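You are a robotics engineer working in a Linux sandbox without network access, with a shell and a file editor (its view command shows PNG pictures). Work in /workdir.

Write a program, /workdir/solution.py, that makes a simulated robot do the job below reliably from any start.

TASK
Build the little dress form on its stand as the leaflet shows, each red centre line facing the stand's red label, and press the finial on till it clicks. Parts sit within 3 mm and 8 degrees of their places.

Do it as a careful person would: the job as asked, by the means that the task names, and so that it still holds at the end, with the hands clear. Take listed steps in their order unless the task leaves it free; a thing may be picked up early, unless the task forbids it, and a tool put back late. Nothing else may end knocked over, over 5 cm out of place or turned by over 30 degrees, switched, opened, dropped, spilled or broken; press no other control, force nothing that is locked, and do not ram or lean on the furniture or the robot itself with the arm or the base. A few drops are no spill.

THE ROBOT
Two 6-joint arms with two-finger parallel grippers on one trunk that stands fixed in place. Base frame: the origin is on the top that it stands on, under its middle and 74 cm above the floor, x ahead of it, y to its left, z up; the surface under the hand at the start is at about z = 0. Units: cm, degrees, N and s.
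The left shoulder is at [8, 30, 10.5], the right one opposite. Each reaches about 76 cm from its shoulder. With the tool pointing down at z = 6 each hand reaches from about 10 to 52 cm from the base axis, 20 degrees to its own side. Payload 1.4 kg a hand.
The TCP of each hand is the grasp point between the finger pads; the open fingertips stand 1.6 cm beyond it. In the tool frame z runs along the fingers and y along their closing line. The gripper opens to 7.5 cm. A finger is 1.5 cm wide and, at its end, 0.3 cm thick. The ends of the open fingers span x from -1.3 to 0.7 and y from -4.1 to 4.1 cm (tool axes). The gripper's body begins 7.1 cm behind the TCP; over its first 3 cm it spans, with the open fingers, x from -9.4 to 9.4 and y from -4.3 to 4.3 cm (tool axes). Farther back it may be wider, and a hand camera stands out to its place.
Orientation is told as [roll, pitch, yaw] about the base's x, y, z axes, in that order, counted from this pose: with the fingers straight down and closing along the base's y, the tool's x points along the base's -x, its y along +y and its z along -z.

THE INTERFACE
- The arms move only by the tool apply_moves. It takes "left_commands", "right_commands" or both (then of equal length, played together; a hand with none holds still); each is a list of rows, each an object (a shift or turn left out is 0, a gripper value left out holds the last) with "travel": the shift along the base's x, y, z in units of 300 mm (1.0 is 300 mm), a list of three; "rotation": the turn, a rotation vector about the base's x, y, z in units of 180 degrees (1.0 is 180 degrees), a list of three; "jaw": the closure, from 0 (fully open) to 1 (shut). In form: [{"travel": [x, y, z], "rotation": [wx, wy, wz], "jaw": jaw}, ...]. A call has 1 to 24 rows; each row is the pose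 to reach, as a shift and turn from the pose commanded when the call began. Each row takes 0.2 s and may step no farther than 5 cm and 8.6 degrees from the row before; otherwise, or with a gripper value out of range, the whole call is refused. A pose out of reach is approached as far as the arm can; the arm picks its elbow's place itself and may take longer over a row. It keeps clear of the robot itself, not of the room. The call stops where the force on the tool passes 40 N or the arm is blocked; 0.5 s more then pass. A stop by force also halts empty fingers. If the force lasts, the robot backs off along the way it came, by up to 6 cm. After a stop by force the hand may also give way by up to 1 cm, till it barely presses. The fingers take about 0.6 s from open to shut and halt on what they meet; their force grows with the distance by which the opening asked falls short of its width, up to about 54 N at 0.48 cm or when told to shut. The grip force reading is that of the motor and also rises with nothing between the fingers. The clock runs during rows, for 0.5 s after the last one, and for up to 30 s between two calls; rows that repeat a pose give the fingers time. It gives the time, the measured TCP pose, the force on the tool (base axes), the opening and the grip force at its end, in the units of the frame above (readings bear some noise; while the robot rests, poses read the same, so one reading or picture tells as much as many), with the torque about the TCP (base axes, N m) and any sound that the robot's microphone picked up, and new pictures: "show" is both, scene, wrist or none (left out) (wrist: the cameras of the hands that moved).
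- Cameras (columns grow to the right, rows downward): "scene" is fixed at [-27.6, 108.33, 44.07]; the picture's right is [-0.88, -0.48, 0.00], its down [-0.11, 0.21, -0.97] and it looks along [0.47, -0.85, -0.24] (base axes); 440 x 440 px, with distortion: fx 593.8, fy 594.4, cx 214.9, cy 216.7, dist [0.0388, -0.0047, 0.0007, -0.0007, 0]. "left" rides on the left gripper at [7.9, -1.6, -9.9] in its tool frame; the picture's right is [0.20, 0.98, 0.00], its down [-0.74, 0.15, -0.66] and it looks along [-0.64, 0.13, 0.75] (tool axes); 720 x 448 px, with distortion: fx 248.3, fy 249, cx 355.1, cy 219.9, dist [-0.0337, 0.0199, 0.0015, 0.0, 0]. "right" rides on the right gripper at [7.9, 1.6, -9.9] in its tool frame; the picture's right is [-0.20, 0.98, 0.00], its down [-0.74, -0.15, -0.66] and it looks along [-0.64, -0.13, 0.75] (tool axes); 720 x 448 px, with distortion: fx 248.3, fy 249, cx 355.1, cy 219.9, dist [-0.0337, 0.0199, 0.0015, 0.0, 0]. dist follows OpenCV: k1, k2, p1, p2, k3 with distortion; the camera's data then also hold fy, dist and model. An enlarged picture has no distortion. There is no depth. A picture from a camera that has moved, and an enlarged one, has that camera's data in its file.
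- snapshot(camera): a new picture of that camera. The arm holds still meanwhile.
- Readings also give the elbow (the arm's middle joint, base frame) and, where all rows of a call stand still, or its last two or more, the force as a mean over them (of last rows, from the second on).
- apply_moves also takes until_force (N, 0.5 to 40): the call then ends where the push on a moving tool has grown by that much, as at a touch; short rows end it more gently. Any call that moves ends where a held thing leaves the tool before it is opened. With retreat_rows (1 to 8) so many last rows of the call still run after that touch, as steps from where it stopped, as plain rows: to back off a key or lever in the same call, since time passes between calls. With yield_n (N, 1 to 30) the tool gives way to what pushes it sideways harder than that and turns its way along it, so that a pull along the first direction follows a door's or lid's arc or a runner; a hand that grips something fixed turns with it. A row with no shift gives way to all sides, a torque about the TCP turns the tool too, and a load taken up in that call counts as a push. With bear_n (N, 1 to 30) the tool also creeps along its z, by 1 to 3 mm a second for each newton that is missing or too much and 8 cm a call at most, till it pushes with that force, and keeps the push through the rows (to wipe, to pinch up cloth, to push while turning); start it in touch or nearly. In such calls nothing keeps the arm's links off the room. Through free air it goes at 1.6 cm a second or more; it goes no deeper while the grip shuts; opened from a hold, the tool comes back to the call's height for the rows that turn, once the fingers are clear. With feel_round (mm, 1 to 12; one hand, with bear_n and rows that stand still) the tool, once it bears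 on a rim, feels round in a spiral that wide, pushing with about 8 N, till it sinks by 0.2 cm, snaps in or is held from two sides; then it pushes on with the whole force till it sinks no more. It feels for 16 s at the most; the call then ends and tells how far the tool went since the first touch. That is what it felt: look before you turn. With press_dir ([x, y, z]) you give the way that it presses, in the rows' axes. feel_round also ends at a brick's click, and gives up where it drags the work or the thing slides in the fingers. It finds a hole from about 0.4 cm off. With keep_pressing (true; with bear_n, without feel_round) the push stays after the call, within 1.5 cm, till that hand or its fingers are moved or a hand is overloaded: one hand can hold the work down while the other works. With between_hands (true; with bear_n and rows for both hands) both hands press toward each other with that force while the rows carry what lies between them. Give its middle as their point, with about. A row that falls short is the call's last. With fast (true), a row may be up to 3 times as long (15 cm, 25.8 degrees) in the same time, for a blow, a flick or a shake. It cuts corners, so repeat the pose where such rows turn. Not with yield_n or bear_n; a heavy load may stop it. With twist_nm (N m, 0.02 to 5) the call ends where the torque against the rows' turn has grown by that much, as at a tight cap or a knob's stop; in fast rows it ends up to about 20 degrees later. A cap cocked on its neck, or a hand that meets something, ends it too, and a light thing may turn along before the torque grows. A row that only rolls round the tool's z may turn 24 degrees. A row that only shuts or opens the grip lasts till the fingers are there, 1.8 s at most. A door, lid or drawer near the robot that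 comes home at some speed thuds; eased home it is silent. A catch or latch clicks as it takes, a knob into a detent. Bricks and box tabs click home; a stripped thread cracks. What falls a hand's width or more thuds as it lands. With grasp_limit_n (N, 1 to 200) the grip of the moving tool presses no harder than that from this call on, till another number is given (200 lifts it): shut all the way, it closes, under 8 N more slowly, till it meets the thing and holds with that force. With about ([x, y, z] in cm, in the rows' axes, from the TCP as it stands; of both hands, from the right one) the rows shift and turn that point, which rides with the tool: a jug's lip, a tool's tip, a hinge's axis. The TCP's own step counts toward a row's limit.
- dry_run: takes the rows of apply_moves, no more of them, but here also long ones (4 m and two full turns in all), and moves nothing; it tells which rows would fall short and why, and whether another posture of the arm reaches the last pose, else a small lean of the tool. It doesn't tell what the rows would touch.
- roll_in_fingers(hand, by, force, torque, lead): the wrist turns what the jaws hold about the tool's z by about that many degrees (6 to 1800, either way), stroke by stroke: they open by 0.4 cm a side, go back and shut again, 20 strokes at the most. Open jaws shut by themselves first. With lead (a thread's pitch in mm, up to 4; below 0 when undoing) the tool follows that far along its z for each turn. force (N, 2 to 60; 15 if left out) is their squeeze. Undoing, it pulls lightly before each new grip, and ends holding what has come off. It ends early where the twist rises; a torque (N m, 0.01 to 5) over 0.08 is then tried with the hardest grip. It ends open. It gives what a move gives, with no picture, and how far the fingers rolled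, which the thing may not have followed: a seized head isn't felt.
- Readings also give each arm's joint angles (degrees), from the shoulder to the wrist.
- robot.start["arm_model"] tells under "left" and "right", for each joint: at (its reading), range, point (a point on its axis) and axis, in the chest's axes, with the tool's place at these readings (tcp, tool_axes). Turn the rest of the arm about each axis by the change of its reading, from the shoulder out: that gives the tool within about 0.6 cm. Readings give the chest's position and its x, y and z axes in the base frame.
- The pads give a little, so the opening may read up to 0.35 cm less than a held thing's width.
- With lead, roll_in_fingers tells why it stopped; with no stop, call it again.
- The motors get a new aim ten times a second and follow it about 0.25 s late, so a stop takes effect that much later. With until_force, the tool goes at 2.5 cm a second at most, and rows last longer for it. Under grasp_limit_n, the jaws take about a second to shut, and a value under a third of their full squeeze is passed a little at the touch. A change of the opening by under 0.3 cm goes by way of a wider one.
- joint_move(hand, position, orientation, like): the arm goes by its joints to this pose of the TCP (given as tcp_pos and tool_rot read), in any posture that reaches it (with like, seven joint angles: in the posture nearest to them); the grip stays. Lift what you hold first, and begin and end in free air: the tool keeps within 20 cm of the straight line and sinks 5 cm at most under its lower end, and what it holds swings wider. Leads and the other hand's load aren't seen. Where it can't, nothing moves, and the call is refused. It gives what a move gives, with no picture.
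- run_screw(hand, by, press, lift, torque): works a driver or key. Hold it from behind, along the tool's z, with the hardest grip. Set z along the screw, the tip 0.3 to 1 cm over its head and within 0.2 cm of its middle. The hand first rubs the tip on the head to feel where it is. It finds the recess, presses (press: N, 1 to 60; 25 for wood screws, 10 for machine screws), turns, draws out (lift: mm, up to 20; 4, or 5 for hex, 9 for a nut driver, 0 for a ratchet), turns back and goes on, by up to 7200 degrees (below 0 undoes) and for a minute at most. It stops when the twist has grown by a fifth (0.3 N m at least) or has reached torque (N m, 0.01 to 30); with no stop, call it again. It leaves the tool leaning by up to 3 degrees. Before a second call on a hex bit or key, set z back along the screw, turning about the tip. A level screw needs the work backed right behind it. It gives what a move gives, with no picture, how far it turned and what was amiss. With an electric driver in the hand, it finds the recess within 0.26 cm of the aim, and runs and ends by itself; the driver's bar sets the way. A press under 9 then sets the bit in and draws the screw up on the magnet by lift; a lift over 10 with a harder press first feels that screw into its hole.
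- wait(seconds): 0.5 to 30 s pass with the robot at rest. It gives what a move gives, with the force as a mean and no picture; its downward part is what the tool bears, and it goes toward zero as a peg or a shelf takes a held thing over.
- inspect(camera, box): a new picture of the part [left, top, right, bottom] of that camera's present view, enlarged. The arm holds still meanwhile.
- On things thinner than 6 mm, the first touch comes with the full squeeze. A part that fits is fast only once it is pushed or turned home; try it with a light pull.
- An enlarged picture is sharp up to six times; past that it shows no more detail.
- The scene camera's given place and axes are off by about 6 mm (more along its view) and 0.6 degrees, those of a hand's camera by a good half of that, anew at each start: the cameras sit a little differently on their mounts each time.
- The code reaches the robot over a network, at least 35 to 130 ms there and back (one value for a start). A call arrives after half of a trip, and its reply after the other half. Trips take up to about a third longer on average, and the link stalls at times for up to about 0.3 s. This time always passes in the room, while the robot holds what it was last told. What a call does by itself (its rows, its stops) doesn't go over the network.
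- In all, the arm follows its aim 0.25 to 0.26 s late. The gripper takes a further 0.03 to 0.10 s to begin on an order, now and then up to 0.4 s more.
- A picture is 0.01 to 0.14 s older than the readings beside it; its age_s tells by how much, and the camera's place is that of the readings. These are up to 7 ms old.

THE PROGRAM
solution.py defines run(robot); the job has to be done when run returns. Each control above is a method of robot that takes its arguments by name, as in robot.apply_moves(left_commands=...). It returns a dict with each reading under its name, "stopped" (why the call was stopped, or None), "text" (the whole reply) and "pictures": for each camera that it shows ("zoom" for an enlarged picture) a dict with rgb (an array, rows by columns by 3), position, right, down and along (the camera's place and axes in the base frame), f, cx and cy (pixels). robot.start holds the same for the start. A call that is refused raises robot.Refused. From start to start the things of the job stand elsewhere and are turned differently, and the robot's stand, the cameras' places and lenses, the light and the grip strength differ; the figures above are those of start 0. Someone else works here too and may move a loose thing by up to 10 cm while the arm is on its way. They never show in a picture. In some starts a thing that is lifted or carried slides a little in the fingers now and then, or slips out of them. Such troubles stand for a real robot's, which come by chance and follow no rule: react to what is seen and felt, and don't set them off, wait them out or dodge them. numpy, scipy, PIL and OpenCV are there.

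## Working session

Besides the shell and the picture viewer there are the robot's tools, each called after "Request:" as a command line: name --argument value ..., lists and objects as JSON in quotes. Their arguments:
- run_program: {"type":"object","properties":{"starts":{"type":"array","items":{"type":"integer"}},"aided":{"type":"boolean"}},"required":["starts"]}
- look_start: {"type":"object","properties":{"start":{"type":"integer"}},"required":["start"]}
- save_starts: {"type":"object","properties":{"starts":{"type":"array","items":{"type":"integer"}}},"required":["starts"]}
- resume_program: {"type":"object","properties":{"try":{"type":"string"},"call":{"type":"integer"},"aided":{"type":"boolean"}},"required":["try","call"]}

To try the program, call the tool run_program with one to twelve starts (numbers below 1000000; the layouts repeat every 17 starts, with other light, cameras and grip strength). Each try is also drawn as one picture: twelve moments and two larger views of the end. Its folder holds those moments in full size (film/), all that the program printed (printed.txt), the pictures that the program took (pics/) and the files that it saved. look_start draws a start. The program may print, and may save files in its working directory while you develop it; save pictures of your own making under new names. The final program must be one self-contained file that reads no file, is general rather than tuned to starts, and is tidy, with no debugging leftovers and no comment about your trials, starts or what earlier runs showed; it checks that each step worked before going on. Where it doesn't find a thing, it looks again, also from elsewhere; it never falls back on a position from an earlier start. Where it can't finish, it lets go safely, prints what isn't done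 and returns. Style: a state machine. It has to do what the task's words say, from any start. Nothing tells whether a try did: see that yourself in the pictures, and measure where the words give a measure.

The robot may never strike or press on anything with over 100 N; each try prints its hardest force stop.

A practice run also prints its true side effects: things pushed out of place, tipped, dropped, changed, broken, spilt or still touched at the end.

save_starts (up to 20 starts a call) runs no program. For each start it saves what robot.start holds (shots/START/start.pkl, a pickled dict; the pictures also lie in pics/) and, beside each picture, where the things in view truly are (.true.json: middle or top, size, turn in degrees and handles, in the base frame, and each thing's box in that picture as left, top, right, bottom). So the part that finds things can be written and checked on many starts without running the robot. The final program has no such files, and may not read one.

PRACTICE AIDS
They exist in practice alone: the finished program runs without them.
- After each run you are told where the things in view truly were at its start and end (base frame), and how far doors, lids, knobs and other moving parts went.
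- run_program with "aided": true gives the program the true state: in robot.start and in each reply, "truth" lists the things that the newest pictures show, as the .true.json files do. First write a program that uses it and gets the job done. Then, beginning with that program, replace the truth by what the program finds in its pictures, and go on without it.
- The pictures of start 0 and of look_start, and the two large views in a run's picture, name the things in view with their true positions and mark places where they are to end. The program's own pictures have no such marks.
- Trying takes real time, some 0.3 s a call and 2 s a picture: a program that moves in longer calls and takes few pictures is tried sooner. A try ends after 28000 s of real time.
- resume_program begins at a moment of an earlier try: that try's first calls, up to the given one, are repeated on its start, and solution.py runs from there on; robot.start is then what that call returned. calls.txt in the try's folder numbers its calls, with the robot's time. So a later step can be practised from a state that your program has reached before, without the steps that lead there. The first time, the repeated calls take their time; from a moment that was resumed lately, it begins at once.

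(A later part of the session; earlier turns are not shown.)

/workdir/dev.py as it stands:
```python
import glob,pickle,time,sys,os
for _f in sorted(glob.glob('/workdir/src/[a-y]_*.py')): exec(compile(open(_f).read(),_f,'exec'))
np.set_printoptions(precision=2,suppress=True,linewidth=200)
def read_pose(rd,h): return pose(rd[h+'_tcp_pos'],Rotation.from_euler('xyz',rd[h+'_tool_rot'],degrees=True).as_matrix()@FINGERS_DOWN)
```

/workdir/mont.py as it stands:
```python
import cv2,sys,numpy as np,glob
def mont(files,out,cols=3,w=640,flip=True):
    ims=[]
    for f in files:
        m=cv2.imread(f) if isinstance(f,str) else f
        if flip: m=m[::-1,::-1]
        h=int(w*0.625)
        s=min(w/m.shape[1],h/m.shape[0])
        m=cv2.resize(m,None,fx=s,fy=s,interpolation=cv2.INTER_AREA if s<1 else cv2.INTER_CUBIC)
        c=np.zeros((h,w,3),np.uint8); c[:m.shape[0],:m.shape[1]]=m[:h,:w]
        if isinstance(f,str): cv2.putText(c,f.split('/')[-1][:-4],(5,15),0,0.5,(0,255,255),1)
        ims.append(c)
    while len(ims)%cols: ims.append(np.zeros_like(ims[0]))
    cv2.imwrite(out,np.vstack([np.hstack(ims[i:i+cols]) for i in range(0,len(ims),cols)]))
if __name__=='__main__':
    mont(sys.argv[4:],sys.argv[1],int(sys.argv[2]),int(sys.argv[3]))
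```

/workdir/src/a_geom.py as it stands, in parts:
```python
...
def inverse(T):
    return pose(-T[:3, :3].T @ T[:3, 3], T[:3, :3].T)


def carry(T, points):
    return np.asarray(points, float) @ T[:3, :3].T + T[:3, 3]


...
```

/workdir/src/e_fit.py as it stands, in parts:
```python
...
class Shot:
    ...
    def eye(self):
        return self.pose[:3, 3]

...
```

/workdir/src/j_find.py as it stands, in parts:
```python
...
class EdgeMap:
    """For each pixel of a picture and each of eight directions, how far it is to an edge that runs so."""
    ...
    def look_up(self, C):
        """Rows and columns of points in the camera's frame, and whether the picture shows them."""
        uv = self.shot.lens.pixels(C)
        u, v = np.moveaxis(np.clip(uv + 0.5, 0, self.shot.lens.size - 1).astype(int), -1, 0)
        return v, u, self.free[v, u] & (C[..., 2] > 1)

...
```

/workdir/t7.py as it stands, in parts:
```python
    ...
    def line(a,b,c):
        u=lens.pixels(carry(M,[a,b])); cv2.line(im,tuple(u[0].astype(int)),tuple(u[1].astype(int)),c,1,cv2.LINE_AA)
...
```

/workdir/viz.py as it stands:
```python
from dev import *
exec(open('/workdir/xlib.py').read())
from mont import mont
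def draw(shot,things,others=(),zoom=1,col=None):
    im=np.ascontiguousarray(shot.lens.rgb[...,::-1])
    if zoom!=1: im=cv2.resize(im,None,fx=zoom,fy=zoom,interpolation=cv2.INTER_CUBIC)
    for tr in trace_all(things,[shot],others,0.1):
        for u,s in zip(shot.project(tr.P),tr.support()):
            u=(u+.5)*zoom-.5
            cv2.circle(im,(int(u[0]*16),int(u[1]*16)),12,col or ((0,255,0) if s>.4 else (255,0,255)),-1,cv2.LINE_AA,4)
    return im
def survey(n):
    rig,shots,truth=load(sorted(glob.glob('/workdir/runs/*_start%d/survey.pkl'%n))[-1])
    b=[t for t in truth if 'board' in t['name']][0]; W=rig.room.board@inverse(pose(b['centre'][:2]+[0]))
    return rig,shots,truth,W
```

```bash
cd /workdir && python3 - <<'E'
from viz import *
ims=[]
for n in (18,22):
    rig,shots,truth,W=survey(n)
    x,y=np.mgrid[70:-10:-.125,60:-60:-.125]; P=carry(W,np.c_[x.ravel(),y.ravel(),0*x.ravel()+.3])
    best=np.zeros(len(P)); im=np.zeros((len(P),3),'u1')
    for s in shots:
        m=EdgeMap(s); s.screens=s.screens[:1]; m=EdgeMap(s); v,u,sh=m.look_up(carry(inverse(s.pose),P)); w=sh*(s.eye[2]/np.linalg.norm(P-s.eye,axis=1))**2/np.linalg.norm(P-s.eye,axis=1)
        k=w>best; best[k]=w[k]; im[k]=s.lens.rgb[v[k],u[k]][:,::-1]
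    im=np.ascontiguousarray(im.reshape(*x.shape,3))
    for g in range(-10,71,10): cv2.line(im,(0,(70-g)*8),(960,(70-g)*8),(0,255,0),1); cv2.putText(im,str(g),(2,(70-g)*8),0,.4,(0,255,0))
    for g in range(-60,61,10): cv2.line(im,((60-g)*8,0),((60-g)*8,640),(0,255,0),1); cv2.putText(im,str(g),((60-g)*8,12),0,.4,(0,255,0))
    ims.append(im)
cv2.imwrite('v/a.png',np.vstack(ims))
E
```

```text
(no output)
```

View /workdir/v/a.png

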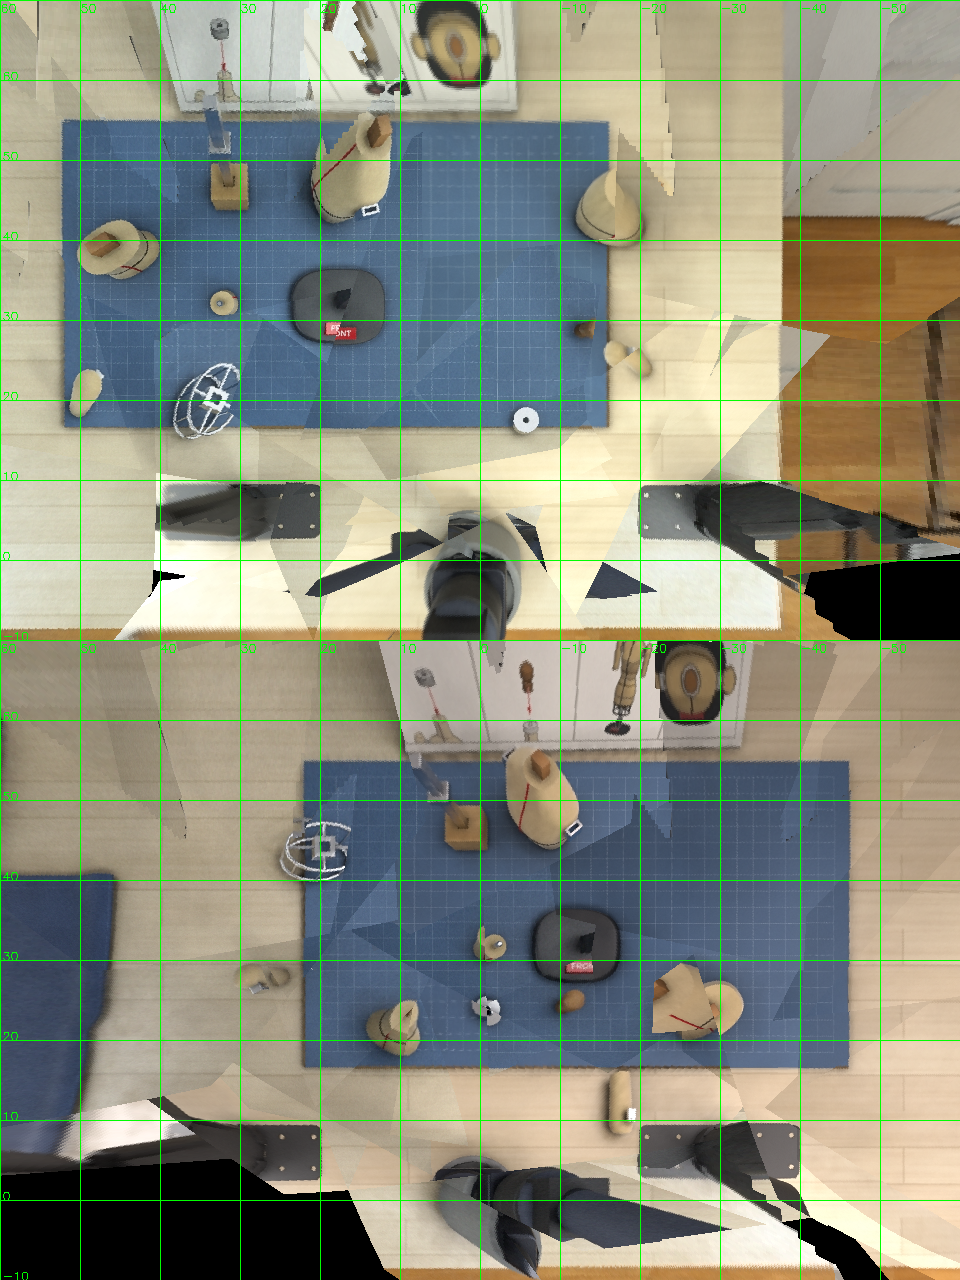

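```bash
cd /workdir && ls -la . src runs | head -120 && wc -l src/*.py xlib.py e5.py e6.py
```

```text
.:
total 17128
drwxr-xr-x  9 agent agent     4096 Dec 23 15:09 .
drwxr-xr-x 22 root  root      4096 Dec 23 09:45 ..
-rw-r--r--  1 agent agent      323 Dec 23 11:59 dev.py
-rw-r--r--  1 agent agent     1303 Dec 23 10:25 e1.py
-rw-r--r--  1 agent agent     1438 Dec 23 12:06 e2.py
-rw-r--r--  1 agent agent     2671 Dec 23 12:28 e3.py
-rw-r--r--  1 agent agent     6287 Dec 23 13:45 e4.py
-rw-r--r--  1 agent agent     6061 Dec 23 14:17 e5.py
-rw-r--r--  1 agent agent     1788 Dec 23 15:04 e6.py
-rw-r--r--  1 agent agent     1545 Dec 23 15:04 fake.py
-rw-r--r--  1 agent agent     3671 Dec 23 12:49 fitshape.py
-rw-r--r--  1 agent agent 17212908 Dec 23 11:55 g006.pkl
-rw-r--r--  1 agent agent     5911 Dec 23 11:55 grid.py
-rw-r--r--  1 agent agent     6374 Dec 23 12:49 init.json
-rw-r--r--  1 agent agent     2660 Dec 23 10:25 kin.py
-rw-r--r--  1 agent agent      732 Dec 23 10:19 lay.py
-rw-r--r--  1 agent agent     1996 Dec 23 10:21 lib0.py
-rw-r--r--  1 agent agent     1311 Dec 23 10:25 lib1.py
-rwxr-xr-x  1 agent agent       56 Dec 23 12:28 mk.sh
-rw-r--r--  1 agent agent      785 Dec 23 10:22 mont.py
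drwxr-xr-x  2 agent agent     4096 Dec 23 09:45 pics
drwxr-xr-x 18 agent agent     4096 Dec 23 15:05 runs
-rw-r--r--  1 agent agent     6598 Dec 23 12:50 shapes.json
-rw-r--r--  1 agent agent     2937 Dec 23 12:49 shapes_dev.py
drwxr-xr-x 19 agent agent     4096 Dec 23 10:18 shots
-rw-r--r--  1 agent agent    80706 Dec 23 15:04 solution.py
drwxr-xr-x  2 agent agent     4096 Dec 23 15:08 src
drwxr-xr-x  2 agent agent     4096 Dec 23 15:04 src_bak1
drwxr-xr-x  3 agent agent     4096 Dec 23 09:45 start0
-rw-r--r--  1 agent agent      740 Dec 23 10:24 t1.py
-rw-r--r--  1 agent agent     1045 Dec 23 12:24 t10.py
-rw-r--r--  1 agent agent     2614 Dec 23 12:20 t11.py
-rw-r--r--  1 agent agent      794 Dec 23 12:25 t12.py
-rw-r--r--  1 agent agent      190 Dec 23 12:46 t13.py
-rw-r--r--  1 agent agent     1229 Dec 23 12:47 t14.py
-rw-r--r--  1 agent agent      925 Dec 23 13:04 t15.py
-rw-r--r--  1 agent agent     4324 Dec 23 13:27 t16.py
-rw-r--r--  1 agent agent      920 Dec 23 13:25 t17.py
-rw-r--r--  1 agent agent     4831 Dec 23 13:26 t18.py
-rw-r--r--  1 agent agent      328 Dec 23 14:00 t19.py
-rw-r--r--  1 agent agent      182 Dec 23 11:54 t2.py
-rw-r--r--  1 agent agent     1910 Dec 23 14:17 t20.py
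-rw-r--r--  1 agent agent     1130 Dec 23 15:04 t21.py
-rw-r--r--  1 agent agent     1158 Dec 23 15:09 t22.py
-rw-r--r--  1 agent agent     1978 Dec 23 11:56 t3.py
-rw-r--r--  1 agent agent     1685 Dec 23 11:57 t4.py
-rw-r--r--  1 agent agent      646 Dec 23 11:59 t5.py
-rw-r--r--  1 agent agent      481 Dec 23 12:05 t6.py
-rw-r--r--  1 agent agent      668 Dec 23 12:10 t7.py
-rw-r--r--  1 agent agent     1223 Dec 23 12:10 t8.py
-rw-r--r--  1 agent agent     2034 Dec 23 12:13 t9.py
drwxr-xr-x  2 agent agent     4096 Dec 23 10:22 v
-rw-r--r--  1 agent agent      772 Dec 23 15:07 viz.py
-rw-r--r--  1 agent agent     3139 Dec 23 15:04 xlib.py

runs:
total 72
drwxr-xr-x 18 agent agent 4096 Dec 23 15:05 .
drwxr-xr-x  9 agent agent 4096 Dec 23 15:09 ..
drwxr-xr-x  3 agent agent 4096 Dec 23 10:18 002_start1
drwxr-xr-x  4 agent agent 4096 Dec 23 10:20 003_start11
drwxr-xr-x  4 agent agent 4096 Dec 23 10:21 004_start11
drwxr-xr-x  4 agent agent 4096 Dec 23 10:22 005_start11
drwxr-xr-x  4 agent agent 4096 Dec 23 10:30 006_start11
drwxr-xr-x  4 agent agent 4096 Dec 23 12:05 007_start3
drwxr-xr-x  4 agent agent 4096 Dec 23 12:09 008_start10
drwxr-xr-x  4 agent agent 4096 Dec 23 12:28 009_start3
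drwxr-xr-x  4 agent agent 4096 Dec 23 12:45 010_start3
drwxr-xr-x  4 agent agent 4096 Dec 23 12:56 011_start3
drwxr-xr-x  4 agent agent 4096 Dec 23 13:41 012_start3
drwxr-xr-x  3 agent agent 4096 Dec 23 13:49 013_start3
drwxr-xr-x  4 agent agent 4096 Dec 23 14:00 014_start3
drwxr-xr-x  4 agent agent 4096 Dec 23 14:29 015_start3
drwxr-xr-x  4 agent agent 4096 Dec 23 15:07 016_start18
drwxr-xr-x  4 agent agent 4096 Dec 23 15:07 016_start22

src:
total 112
drwxr-xr-x 2 agent agent  4096 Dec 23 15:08 .
drwxr-xr-x 9 agent agent  4096 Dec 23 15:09 ..
-rw-r--r-- 1 agent agent  7934 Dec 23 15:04 a_geom.py
-rw-r--r-- 1 agent agent  9324 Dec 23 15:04 b_view.py
-rw-r--r-- 1 agent agent  9619 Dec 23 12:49 c_shape.py
-rw-r--r-- 1 agent agent  5551 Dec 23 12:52 d_parts.py
-rw-r--r-- 1 agent agent  8013 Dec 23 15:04 e_fit.py
-rw-r--r-- 1 agent agent  9572 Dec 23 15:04 f_room.py
-rw-r--r-- 1 agent agent  9354 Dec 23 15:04 g_rig.py
-rw-r--r-- 1 agent agent 11753 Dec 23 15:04 h_plan.py
-rw-r--r-- 1 agent agent  4659 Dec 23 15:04 i_scout.py
-rw-r--r-- 1 agent agent  9920 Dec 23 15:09 j_find.py
  227 src/a_geom.py
  203 src/b_view.py
  200 src/c_shape.py
   85 src/d_parts.py
  169 src/e_fit.py
  189 src/f_room.py
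  214 src/g_rig.py
  224 src/h_plan.py
   92 src/i_scout.py
  179 src/j_find.py
   53 xlib.py
   86 e5.py
   26 e6.py
 1947 total
```

```bash
cd /workdir && cat src/a_geom.py src/b_view.py
```

```text
"""Builds the little dress form on its stand.

Lengths are in cm and angles in degrees unless a name says otherwise; a pose is a 4 x 4 matrix.
The readings of the arms are some degrees off, so every hand camera is located on the grid of the
project board, the arms are calibrated from that, and parts are measured by fitting their outlines.
"""
import copy
import functools
import itertools

import cv2
import numpy as np
from scipy import ndimage
from scipy.sparse.csgraph import dijkstra
from scipy.spatial import ConvexHull
from scipy.spatial.distance import cdist
from scipy.spatial.transform import Rotation

# ---------------------------------------------------------------- poses

EX, EY, EZ = np.eye(3)
HANDS = ('left', 'right')
SIDE = {'left': 1, 'right': -1}
OTHER = {'left': 'right', 'right': 'left'}
FINGERS_DOWN = np.diag([-1.0, 1.0, -1.0])


def spin(w):
    """Rotation matrix of a rotation vector in radians."""
    return cv2.Rodrigues(np.asarray(w, float))[0]


def spin_vector(R):
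    return Rotation.from_matrix(R).as_rotvec()


def rx(a):
    return spin(np.radians(a) * EX)


def ry(a):
    return spin(np.radians(a) * EY)


def rz(a):
    return spin(np.radians(a) * EZ)


def pose(p=(0, 0, 0), R=None):
    T = np.eye(4)
    T[:3, 3] = p
    if R is not None:
        T[:3, :3] = R
    return T


def inverse(T):
    return pose(-T[:3, :3].T @ T[:3, 3], T[:3, :3].T)


def carry(T, points):
    return np.asarray(points, float) @ T[:3, :3].T + T[:3, 3]


def shifted(T, d):
    return pose(T[:3, 3] + d, T[:3, :3])


def nudged(T, d):
    """The pose turned about its own origin by d[:3] (radians) and shifted by d[3:], in base axes."""
    return pose(T[:3, 3] + d[3:], spin(d[:3]) @ T[:3, :3])


def difference(A, B):
    """The nudge that takes pose B to pose A."""
    return np.r_[spin_vector(A[:3, :3] @ B[:3, :3].T), A[:3, 3] - B[:3, 3]]


def apart(A, B):
    """Distance and angle between two poses."""
    d = difference(A, B)
    return np.linalg.norm(d[3:]), np.degrees(np.linalg.norm(d[:3]))


def unit(v):
    return v / np.maximum(np.linalg.norm(v, axis=-1, keepdims=True), 1e-12)


def wrap(a):
    return (a + 180) % 360 - 180


def yaw_of(T):
    return np.degrees(np.arctan2(T[1, 0] - T[0, 1], T[0, 0] + T[1, 1]))


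def lean_of(T):
    return np.degrees(np.arccos(np.clip(T[2, 2], -1, 1)))


def aim(heading, tilt):
    """Tool axes: closing line level, fingers swung from straight down towards the heading."""
    return rz(heading) @ ry(-tilt) @ FINGERS_DOWN


def turn_between(a, b):
    axis = np.cross(a, b)
    return spin(unit(axis) * np.arctan2(np.linalg.norm(axis), a @ b))


# ---------------------------------------------------------------- the arms' kinematics

JOINT_LOW = np.array([-148.0, -88, 2, -88, 2, -118])
JOINT_HIGH = np.array([173.0, 118, 175, 88, 178, 118])
UPPER_ARM, FOREARM, FOREARM_KINK, WRIST, HAND, HAND_OFFSET = 26.4, 25.22, 13.76, 7.54, 16.48, 4.4
TURRET = np.array([6.0, 30.0, 10.5])


def forward(hand, q):
    """The tool's pose, and the places of shoulder, elbow, wrist, knuckle and wrist motor."""
    side = SIDE[hand]
    R = rz(-side * q[0])
    fore, tip = np.radians([q[1] + q[2] - FOREARM_KINK, q[1]])
    shoulder = TURRET * [1, side, 1] + 2 * R[:, 0]
    elbow = shoulder + UPPER_ARM * R @ [np.sin(tip), 0, np.cos(tip)]
    wrist = elbow + FOREARM * R @ [np.sin(fore), 0, np.cos(fore)]
    R = R @ ry(q[1] + q[2] + q[3] - 180)
    knuckle = wrist - WRIST * R[:, 2]
    joints = np.array([shoulder, elbow, wrist, knuckle, knuckle + 5 * R[:, 0]])
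    R = R @ rx(side * (q[4] - 90)) @ rz(side * q[5])
    return pose(knuckle - R @ [HAND_OFFSET, 0, HAND], R @ FINGERS_DOWN), joints


def joints_for(hand, T, stretch=0.96):
    """Joint angles for one tool pose or a stack of them; NaN where the arm is too short."""
    side = SIDE[hand]
    W = T[..., :3, 3] - HAND_OFFSET * T[..., :3, 0] - HAND * T[..., :3, 2] - TURRET * [1, side, 1]
    turn = np.arctan2(W[..., 1], W[..., 0])
    c, s = np.cos(turn)[..., None], np.sin(turn)[..., None]
    M = T[..., :3, :3] * np.diag(FINGERS_DOWN)
    out, across, up = c * M[..., 0, :] + s * M[..., 1, :], c * M[..., 1, :] - s * M[..., 0, :], M[..., 2, :]
    pitch = np.arctan2(out[..., 2], up[..., 2])
    r = np.hypot(W[..., 0], W[..., 1]) - 2 + WRIST * np.sin(pitch)
    z = W[..., 2] + WRIST * np.cos(pitch)
    cosine = (r * r + z * z - UPPER_ARM ** 2 - FOREARM ** 2) / (2 * UPPER_ARM * FOREARM)
    bend = np.arccos(np.where(np.abs(cosine) < stretch, np.clip(cosine, -1, 1), np.nan))
    lift = np.arctan2(r, z) - np.arctan2(FOREARM * np.sin(bend), UPPER_ARM + FOREARM * np.cos(bend))
    q = np.stack([-side * turn, lift, bend, pitch - lift - bend, -side * np.arcsin(np.clip(across[..., 2], -1, 1)),
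                  side * np.arctan2(across[..., 0], across[..., 1])], -1)
    return np.degrees(q) + [0, 0, FOREARM_KINK, 180 - FOREARM_KINK, 90, 0]


def joint_room(q):
    """Degrees left to the nearest joint stop."""
    return np.nan_to_num(np.minimum(q - JOINT_LOW, JOINT_HIGH - q).min(-1), nan=-99.0)


class ArmModel:
    """Maps motor readings to the true poses of camera and fingers; learns from located pictures."""
    SPREAD = np.r_[[2.5] * 6, [0.4] * 4, [2.0, 2.0, 0.5], [1.0, 1.0, 2.0], [0.35] * 3, [0.8, 0.8, 1.5]]
    REST = np.array([0.0, 10, 80, 65])
    NOISE = np.r_[np.radians([0.1] * 3), [0.045] * 3]

    def __init__(self, hand, mount):
        self.hand = hand
        self.mount = mount
        self.eye = mount.copy()
        self.foot = TURRET * [1, SIDE[hand], 0]
        self.errors = np.zeros(len(self.SPREAD))
        self.covariance = np.diag(self.SPREAD ** 2)
        self.sightings = []

    def camera(self, q, errors=None):
        e = self.errors if errors is None else errors
        bent = q + e[:6]
        bent[1:5] += e[6:10] * np.radians(q[1:5] - np.r_[self.REST[1:], 90])
        T = forward(self.hand, bent)[0] @ pose(e[16:19], spin(np.radians(e[19:22]))) @ self.mount
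        return pose(self.foot + e[10:13], spin(np.radians(e[13:16]))) @ shifted(T, -self.foot)

    def tool(self, q):
        return self.camera(q) @ inverse(self.eye)

    def joints(self, T):
        """Motor angles that truly bring the fingers to T."""
        read = T
        for _ in range(3):
            q = joints_for(self.hand, read)
            if np.isnan(q).any():
                return q
            read = read @ inverse(self.tool(q)) @ T
        return joints_for(self.hand, read)

    def slopes(self, q):
        T = self.camera(q)
        return np.array([difference(self.camera(q, self.errors + step), T)
                         for step in np.eye(len(self.errors)) * 1e-3]).T / 1e-3

    def doubt(self, q):
        """Covariance of the predicted camera pose."""
        J = self.slopes(q)
        return J @ self.covariance @ J.T + np.diag(self.NOISE ** 2)

    def learn(self, q, T, covariance):
        weight = np.linalg.inv(covariance + np.diag(self.NOISE ** 2))
        self.sightings.append([q, T, weight, self.slopes(q)])
        early = len(self.sightings) < 8
        for _ in range(2 if early else 1):
            H = np.diag(self.SPREAD ** -2.0)
            g = -H @ self.errors
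            for sighting in self.sightings:
                if early:
                    sighting[3] = self.slopes(sighting[0])
                at, seen, W, J = sighting
                r = difference(seen, self.camera(at))
                W = W if early else W / max(1, r @ W @ r / 15)
                H += J.T @ W @ J
                g += J.T @ W @ r
            self.covariance = np.linalg.inv(H)
            self.errors = self.errors + self.covariance @ g

    def rebase(self, T):
        """Takes what was learnt over into a frame that differs a little by T."""
        self.errors[10:13] = carry(T, self.foot + self.errors[10:13]) - self.foot
        self.errors[15] += yaw_of(T)
        for sighting in self.sightings:
            sighting[1] = T @ sighting[1]


# ---------------------------------------------------------------- pictures and the board's grid

BOARD_TOP = 0.6
BOARD_HALF = np.array([19.0, 34.0])
GRID = 2.0


class Lens:
    """One picture with its projection."""

    def __init__(self, picture):
        self.rgb = picture['rgb']
        self.f = np.array([picture['f'], picture.get('fy', picture['f'])])
        self.centre = np.array([picture['cx'], picture['cy']])
        self.distortion = picture.get('dist')
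        self.size = np.array(self.rgb.shape[1::-1])
        self.blurred = {}

    def pixels(self, C):
        xy = C[..., :2] / np.maximum(C[..., 2:], 1e-3)
        if self.distortion is not None:
            k1, k2, p1, p2, k3 = self.distortion
            x, y = xy[..., 0], xy[..., 1]
            r2 = np.minimum(x * x + y * y, 3.5)
            g = 1 + r2 * (k1 + r2 * (k2 + r2 * k3))
            xy = xy * g[..., None] + np.stack([2 * p1 * x * y + p2 * (r2 + 2 * np.minimum(x * x, 4)),
                                               p1 * (r2 + 2 * np.minimum(y * y, 4)) + 2 * p2 * x * y], -1)
        return xy * self.f + self.centre

    def rays(self, uv):
        C = np.c_[(uv - self.centre) / self.f, np.ones(len(uv))]
        if self.distortion is not None:
            for _ in range(7):
                C[:, :2] += 0.85 * (uv - self.pixels(C)) / self.f
        return C

    def shows(self, uv, border=2):
        return ((uv >= border) & (uv <= self.size - 1 - border)).all(-1)

    def tones(self, sigma):
        """The smoothed logarithm of the colours."""
        if sigma not in self.blurred:
            if len(self.blurred) > 2:
                self.blurred.clear()
            self.blurred[sigma] = np.log(cv2.GaussianBlur(self.rgb.astype('f4'), (0, 0), sigma) + 12)
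        return self.blurred[sigma]


def stated_pose(picture):
    u, _, v = np.linalg.svd(np.c_[picture['right'], picture['down'], picture['along']])
    return pose(picture['position'], u @ v)


def sample(image, uv):
    flat = uv.reshape(-1, 1, 2).astype('f4')
    pieces = [cv2.remap(image, flat[i:i + 30000], None, cv2.INTER_LINEAR, borderMode=cv2.BORDER_REPLICATE)
              for i in range(0, len(flat), 30000)]
    return np.concatenate(pieces or [np.zeros(0)]).reshape(uv.shape[:-1] + image.shape[2:])


def blueness(lens):
    tones = lens.tones(1.0)
    return tones[..., 2] - tones[..., 0]


def crest_points(lens, strength, angle, where):
    """Rays through the crest of a response, and normals of the planes that hold its lines."""
    y, x = np.nonzero(where)
    uv = np.c_[x, y].astype(float)
    n = np.c_[np.cos(angle[y, x]), np.sin(angle[y, x])]
    middle, before, after = strength[y, x], sample(strength, uv - n), sample(strength, uv + n)
    crest = (middle >= before) & (middle > after)
    offset = np.clip(0.5 * (before - after) / np.minimum(before + after - 2 * middle, -1e-9), -0.6, 0.6)
    uv, n = (uv + n * offset[:, None])[crest], n[crest]
    C = lens.rays(uv)
    return C, unit(np.cross(C, lens.rays(uv + n[:, ::-1] * [-1, 1])))


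def board_marks(lens):
    """Points on the grid's lines and on the border of the blue."""
    blue = cv2.erode((blueness(lens) > 0.2).astype('u1'), np.ones((7, 7), 'u1'))
    inside = blue > 0
    if inside.sum() < 500:
        return None
    rgb = lens.rgb.astype('f4')
    grey = cv2.GaussianBlur(np.log(rgb[..., 0] + rgb[..., 1] + 10), (0, 0), 1.0)
    xx, yy, xy = (cv2.Sobel(grey, cv2.CV_32F, *order) / 4 for order in ((2, 0), (0, 2), (1, 1)))
    spread = np.hypot((xx - yy) / 2, xy)
    ridge = spread - (xx + yy) / 2
    weight = np.maximum(ridge, 0) * inside
    a, b, m = (cv2.GaussianBlur(part * weight, (0, 0), 2.5) for part in ((yy - xx) / 2, -xy, spread))
    least = max(0.004, 3 * np.median(np.abs(xx + yy)[inside]))
    lines = crest_points(lens, ridge, np.arctan2(b, a) / 2, inside & (ridge > least) & (np.hypot(a, b) > 0.6 * m))
    red = cv2.GaussianBlur(rgb[..., 0], (0, 0), 0.9)
    gx, gy = cv2.Sobel(red, cv2.CV_32F, 1, 0) / 8, cv2.Sobel(red, cv2.CV_32F, 0, 1) / 8
    angle = np.arctan2(cv2.GaussianBlur(2 * gx * gy, (0, 0), 2), cv2.GaussianBlur(gx * gx - gy * gy, (0, 0), 2)) / 2
    steep = np.hypot(gx, gy)
    border = (cv2.dilate(blue, np.ones((11, 11), 'u1')) > 0) & ~inside & (steep > 5)
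    return lines, crest_points(lens, steep, angle, border)


def ground_points(C, T, z=BOARD_TOP):
    D = C @ T[:3, :3].T
    return T[:3, 3] + D * ((z - T[2, 3]) / np.minimum(D[:, 2], -1e-3))[:, None]


class GridFit:
    """Locates a camera on the board's grid; poses here are in the board's own frame."""
    CORNER = GRID - BOARD_HALF

    def __init__(self, lens, marks, guess, slack):
        (C, N), self.border = marks
        keep = (np.abs(ground_points(C, guess)[:, :2]) < BOARD_HALF + slack).all(1)
        along = np.abs(N @ guess[:3, :3].T)[:, :2]
        keep &= along.min(1) < 0.25
        self.C, self.axis = C[keep], along[keep].argmax(1)
        self.rows = np.arange(len(self.C))
        self.f = lens.f[0]
        self.guess = guess

    def misses(self, T):
        """Pixels from each mark to the nearest grid line, and their slopes."""
        corner = self.CORNER[self.axis]
        line = corner + GRID * np.round((ground_points(self.C, T)[self.rows, self.axis] - corner) / GRID)
        to_line = np.zeros((len(line), 3))
        to_line[self.rows, self.axis] = line - T[self.axis, 3]
        to_line[:, 2] = BOARD_TOP - T[2, 3]
        direction = np.eye(3)[1 - self.axis]
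        M, D = np.cross(to_line, direction), self.C @ T[:3, :3].T
        scale = self.f / np.linalg.norm((M @ T[:3, :3])[:, :2], axis=1)
        return (M * D).sum(1) * scale, np.c_[np.cross(D, M), np.cross(D, direction)] * scale[:, None]

    def refine(self, T, widths=(2.5, 2, 1.5, 1, 1, 0.7, 0.5, 0.5, 0.5)):
        for width in widths:
            e, J = self.misses(T)
            w = 1 / (1 + (e / width) ** 2) ** 2
            H = (J.T * w) @ J + np.diag([10, 10, 10, 0.1, 0.1, 0.1])
            T = nudged(T, -np.linalg.solve(H, (J.T * w) @ e))
        return T, np.linalg.inv(H), np.mean(np.abs(e) < 0.6)

    def search(self, turn, rise, count=4):
        """Poses near the guess under which the marks fall into step with the grid."""
        thin = slice(None, None, max(1, len(self.C) // 500))
        C, axis = self.C[thin], self.axis[thin]
        heights = self.guess[2, 3] - BOARD_TOP + np.arange(-rise, rise + 0.01, 0.2)
        angles = np.radians(np.arange(-turn, turn + 0.01, 1.0))
        found = []
        for w in itertools.product(angles, repeat=3):
            if np.linalg.norm(w) > np.radians(turn) + 1e-6:
                continue
            R = spin(w) @ self.guess[:3, :3]
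            D = C @ R.T
            slope = (D[np.arange(len(D)), axis] / np.maximum(-D[:, 2], 0.01)).astype('f4')
            phase = (2 * np.pi / GRID * heights).astype('f4')[:, None] * slope
            groups = np.c_[axis == 0, axis == 1].astype('f4')
            sums = np.cos(phase) @ groups + 1j * (np.sin(phase) @ groups)
            best = np.abs(sums).sum(1).argmax()
            xy = self.CORNER - np.angle(sums[best]) * GRID / (2 * np.pi)
            found.append((np.abs(sums[best]).sum(), pose([*xy, heights[best] + BOARD_TOP], R)))
        return [T for _, T in sorted(found, key=lambda item: -item[0])[:count]]

    def pick_square(self, T, doubt):
        """Settles by how many squares the pose is off, from the board's border and the guess; None if unsure."""
        T = shifted(T, np.r_[GRID * np.round((self.guess[:2, 3] - T[:2, 3]) / GRID), 0])
        rays, normals = self.border
        edge, marks = ground_points(rays, T), ground_points(self.C, T)[np.abs(self.misses(T)[0]) < 0.6]
        steps = GRID * np.arange(-5, 6)
        for a in (0, 1):
            on_line = edge[np.abs(normals @ T[1 - a, :3]) < 0.06, a]
            votes = [(np.abs(np.abs(on_line + s) - BOARD_HALF[a]) < 0.7).sum()
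                     - (np.abs(marks[:, a] + s) > BOARD_HALF[a] - GRID + 0.3).sum()
                     - 6 * (T[a, 3] + s - self.guess[a, 3]) ** 2 / doubt[3 + a, 3 + a] for s in steps]
            if max(votes) - sorted(votes)[-2] < 25:
                return None
            T[a, 3] += steps[np.argmax(votes)]
        return T


def locate_on_board(lens, guess, doubt, board):
    """The camera's true pose and its covariance, or None where the grid doesn't show well enough."""
    marks = board_marks(lens)
    if marks is None:
        return None
    axes = np.kron(np.eye(2), board[:3, :3])
    doubt = axes.T @ doubt @ axes
    turn = np.degrees(np.sqrt(np.diag(doubt)[:3].max()))
    grid = GridFit(lens, marks, inverse(board) @ guess, 1 + 2 * turn)
    if len(grid.C) < 200 or min((grid.axis == 0).sum(), (grid.axis == 1).sum()) < 40:
        return None
    T, covariance, share = grid.refine(grid.guess)
    if share < 0.8:
        starts = grid.search(int(np.clip(np.ceil(2.5 * turn), 2, 10)), np.clip(2 * turn, 0.6, 2.4))
        T, covariance, share = max((grid.refine(start) for start in starts), key=lambda fit: fit[2])
    T = grid.pick_square(T, doubt) if share >= 0.8 else None
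    if T is None:
        return None
    covariance = covariance * 0.6
    off = difference(T, grid.guess)
    if off @ np.linalg.solve(doubt + covariance, off) > 400:
        return None
    return board @ T, axes @ covariance @ axes.T
```

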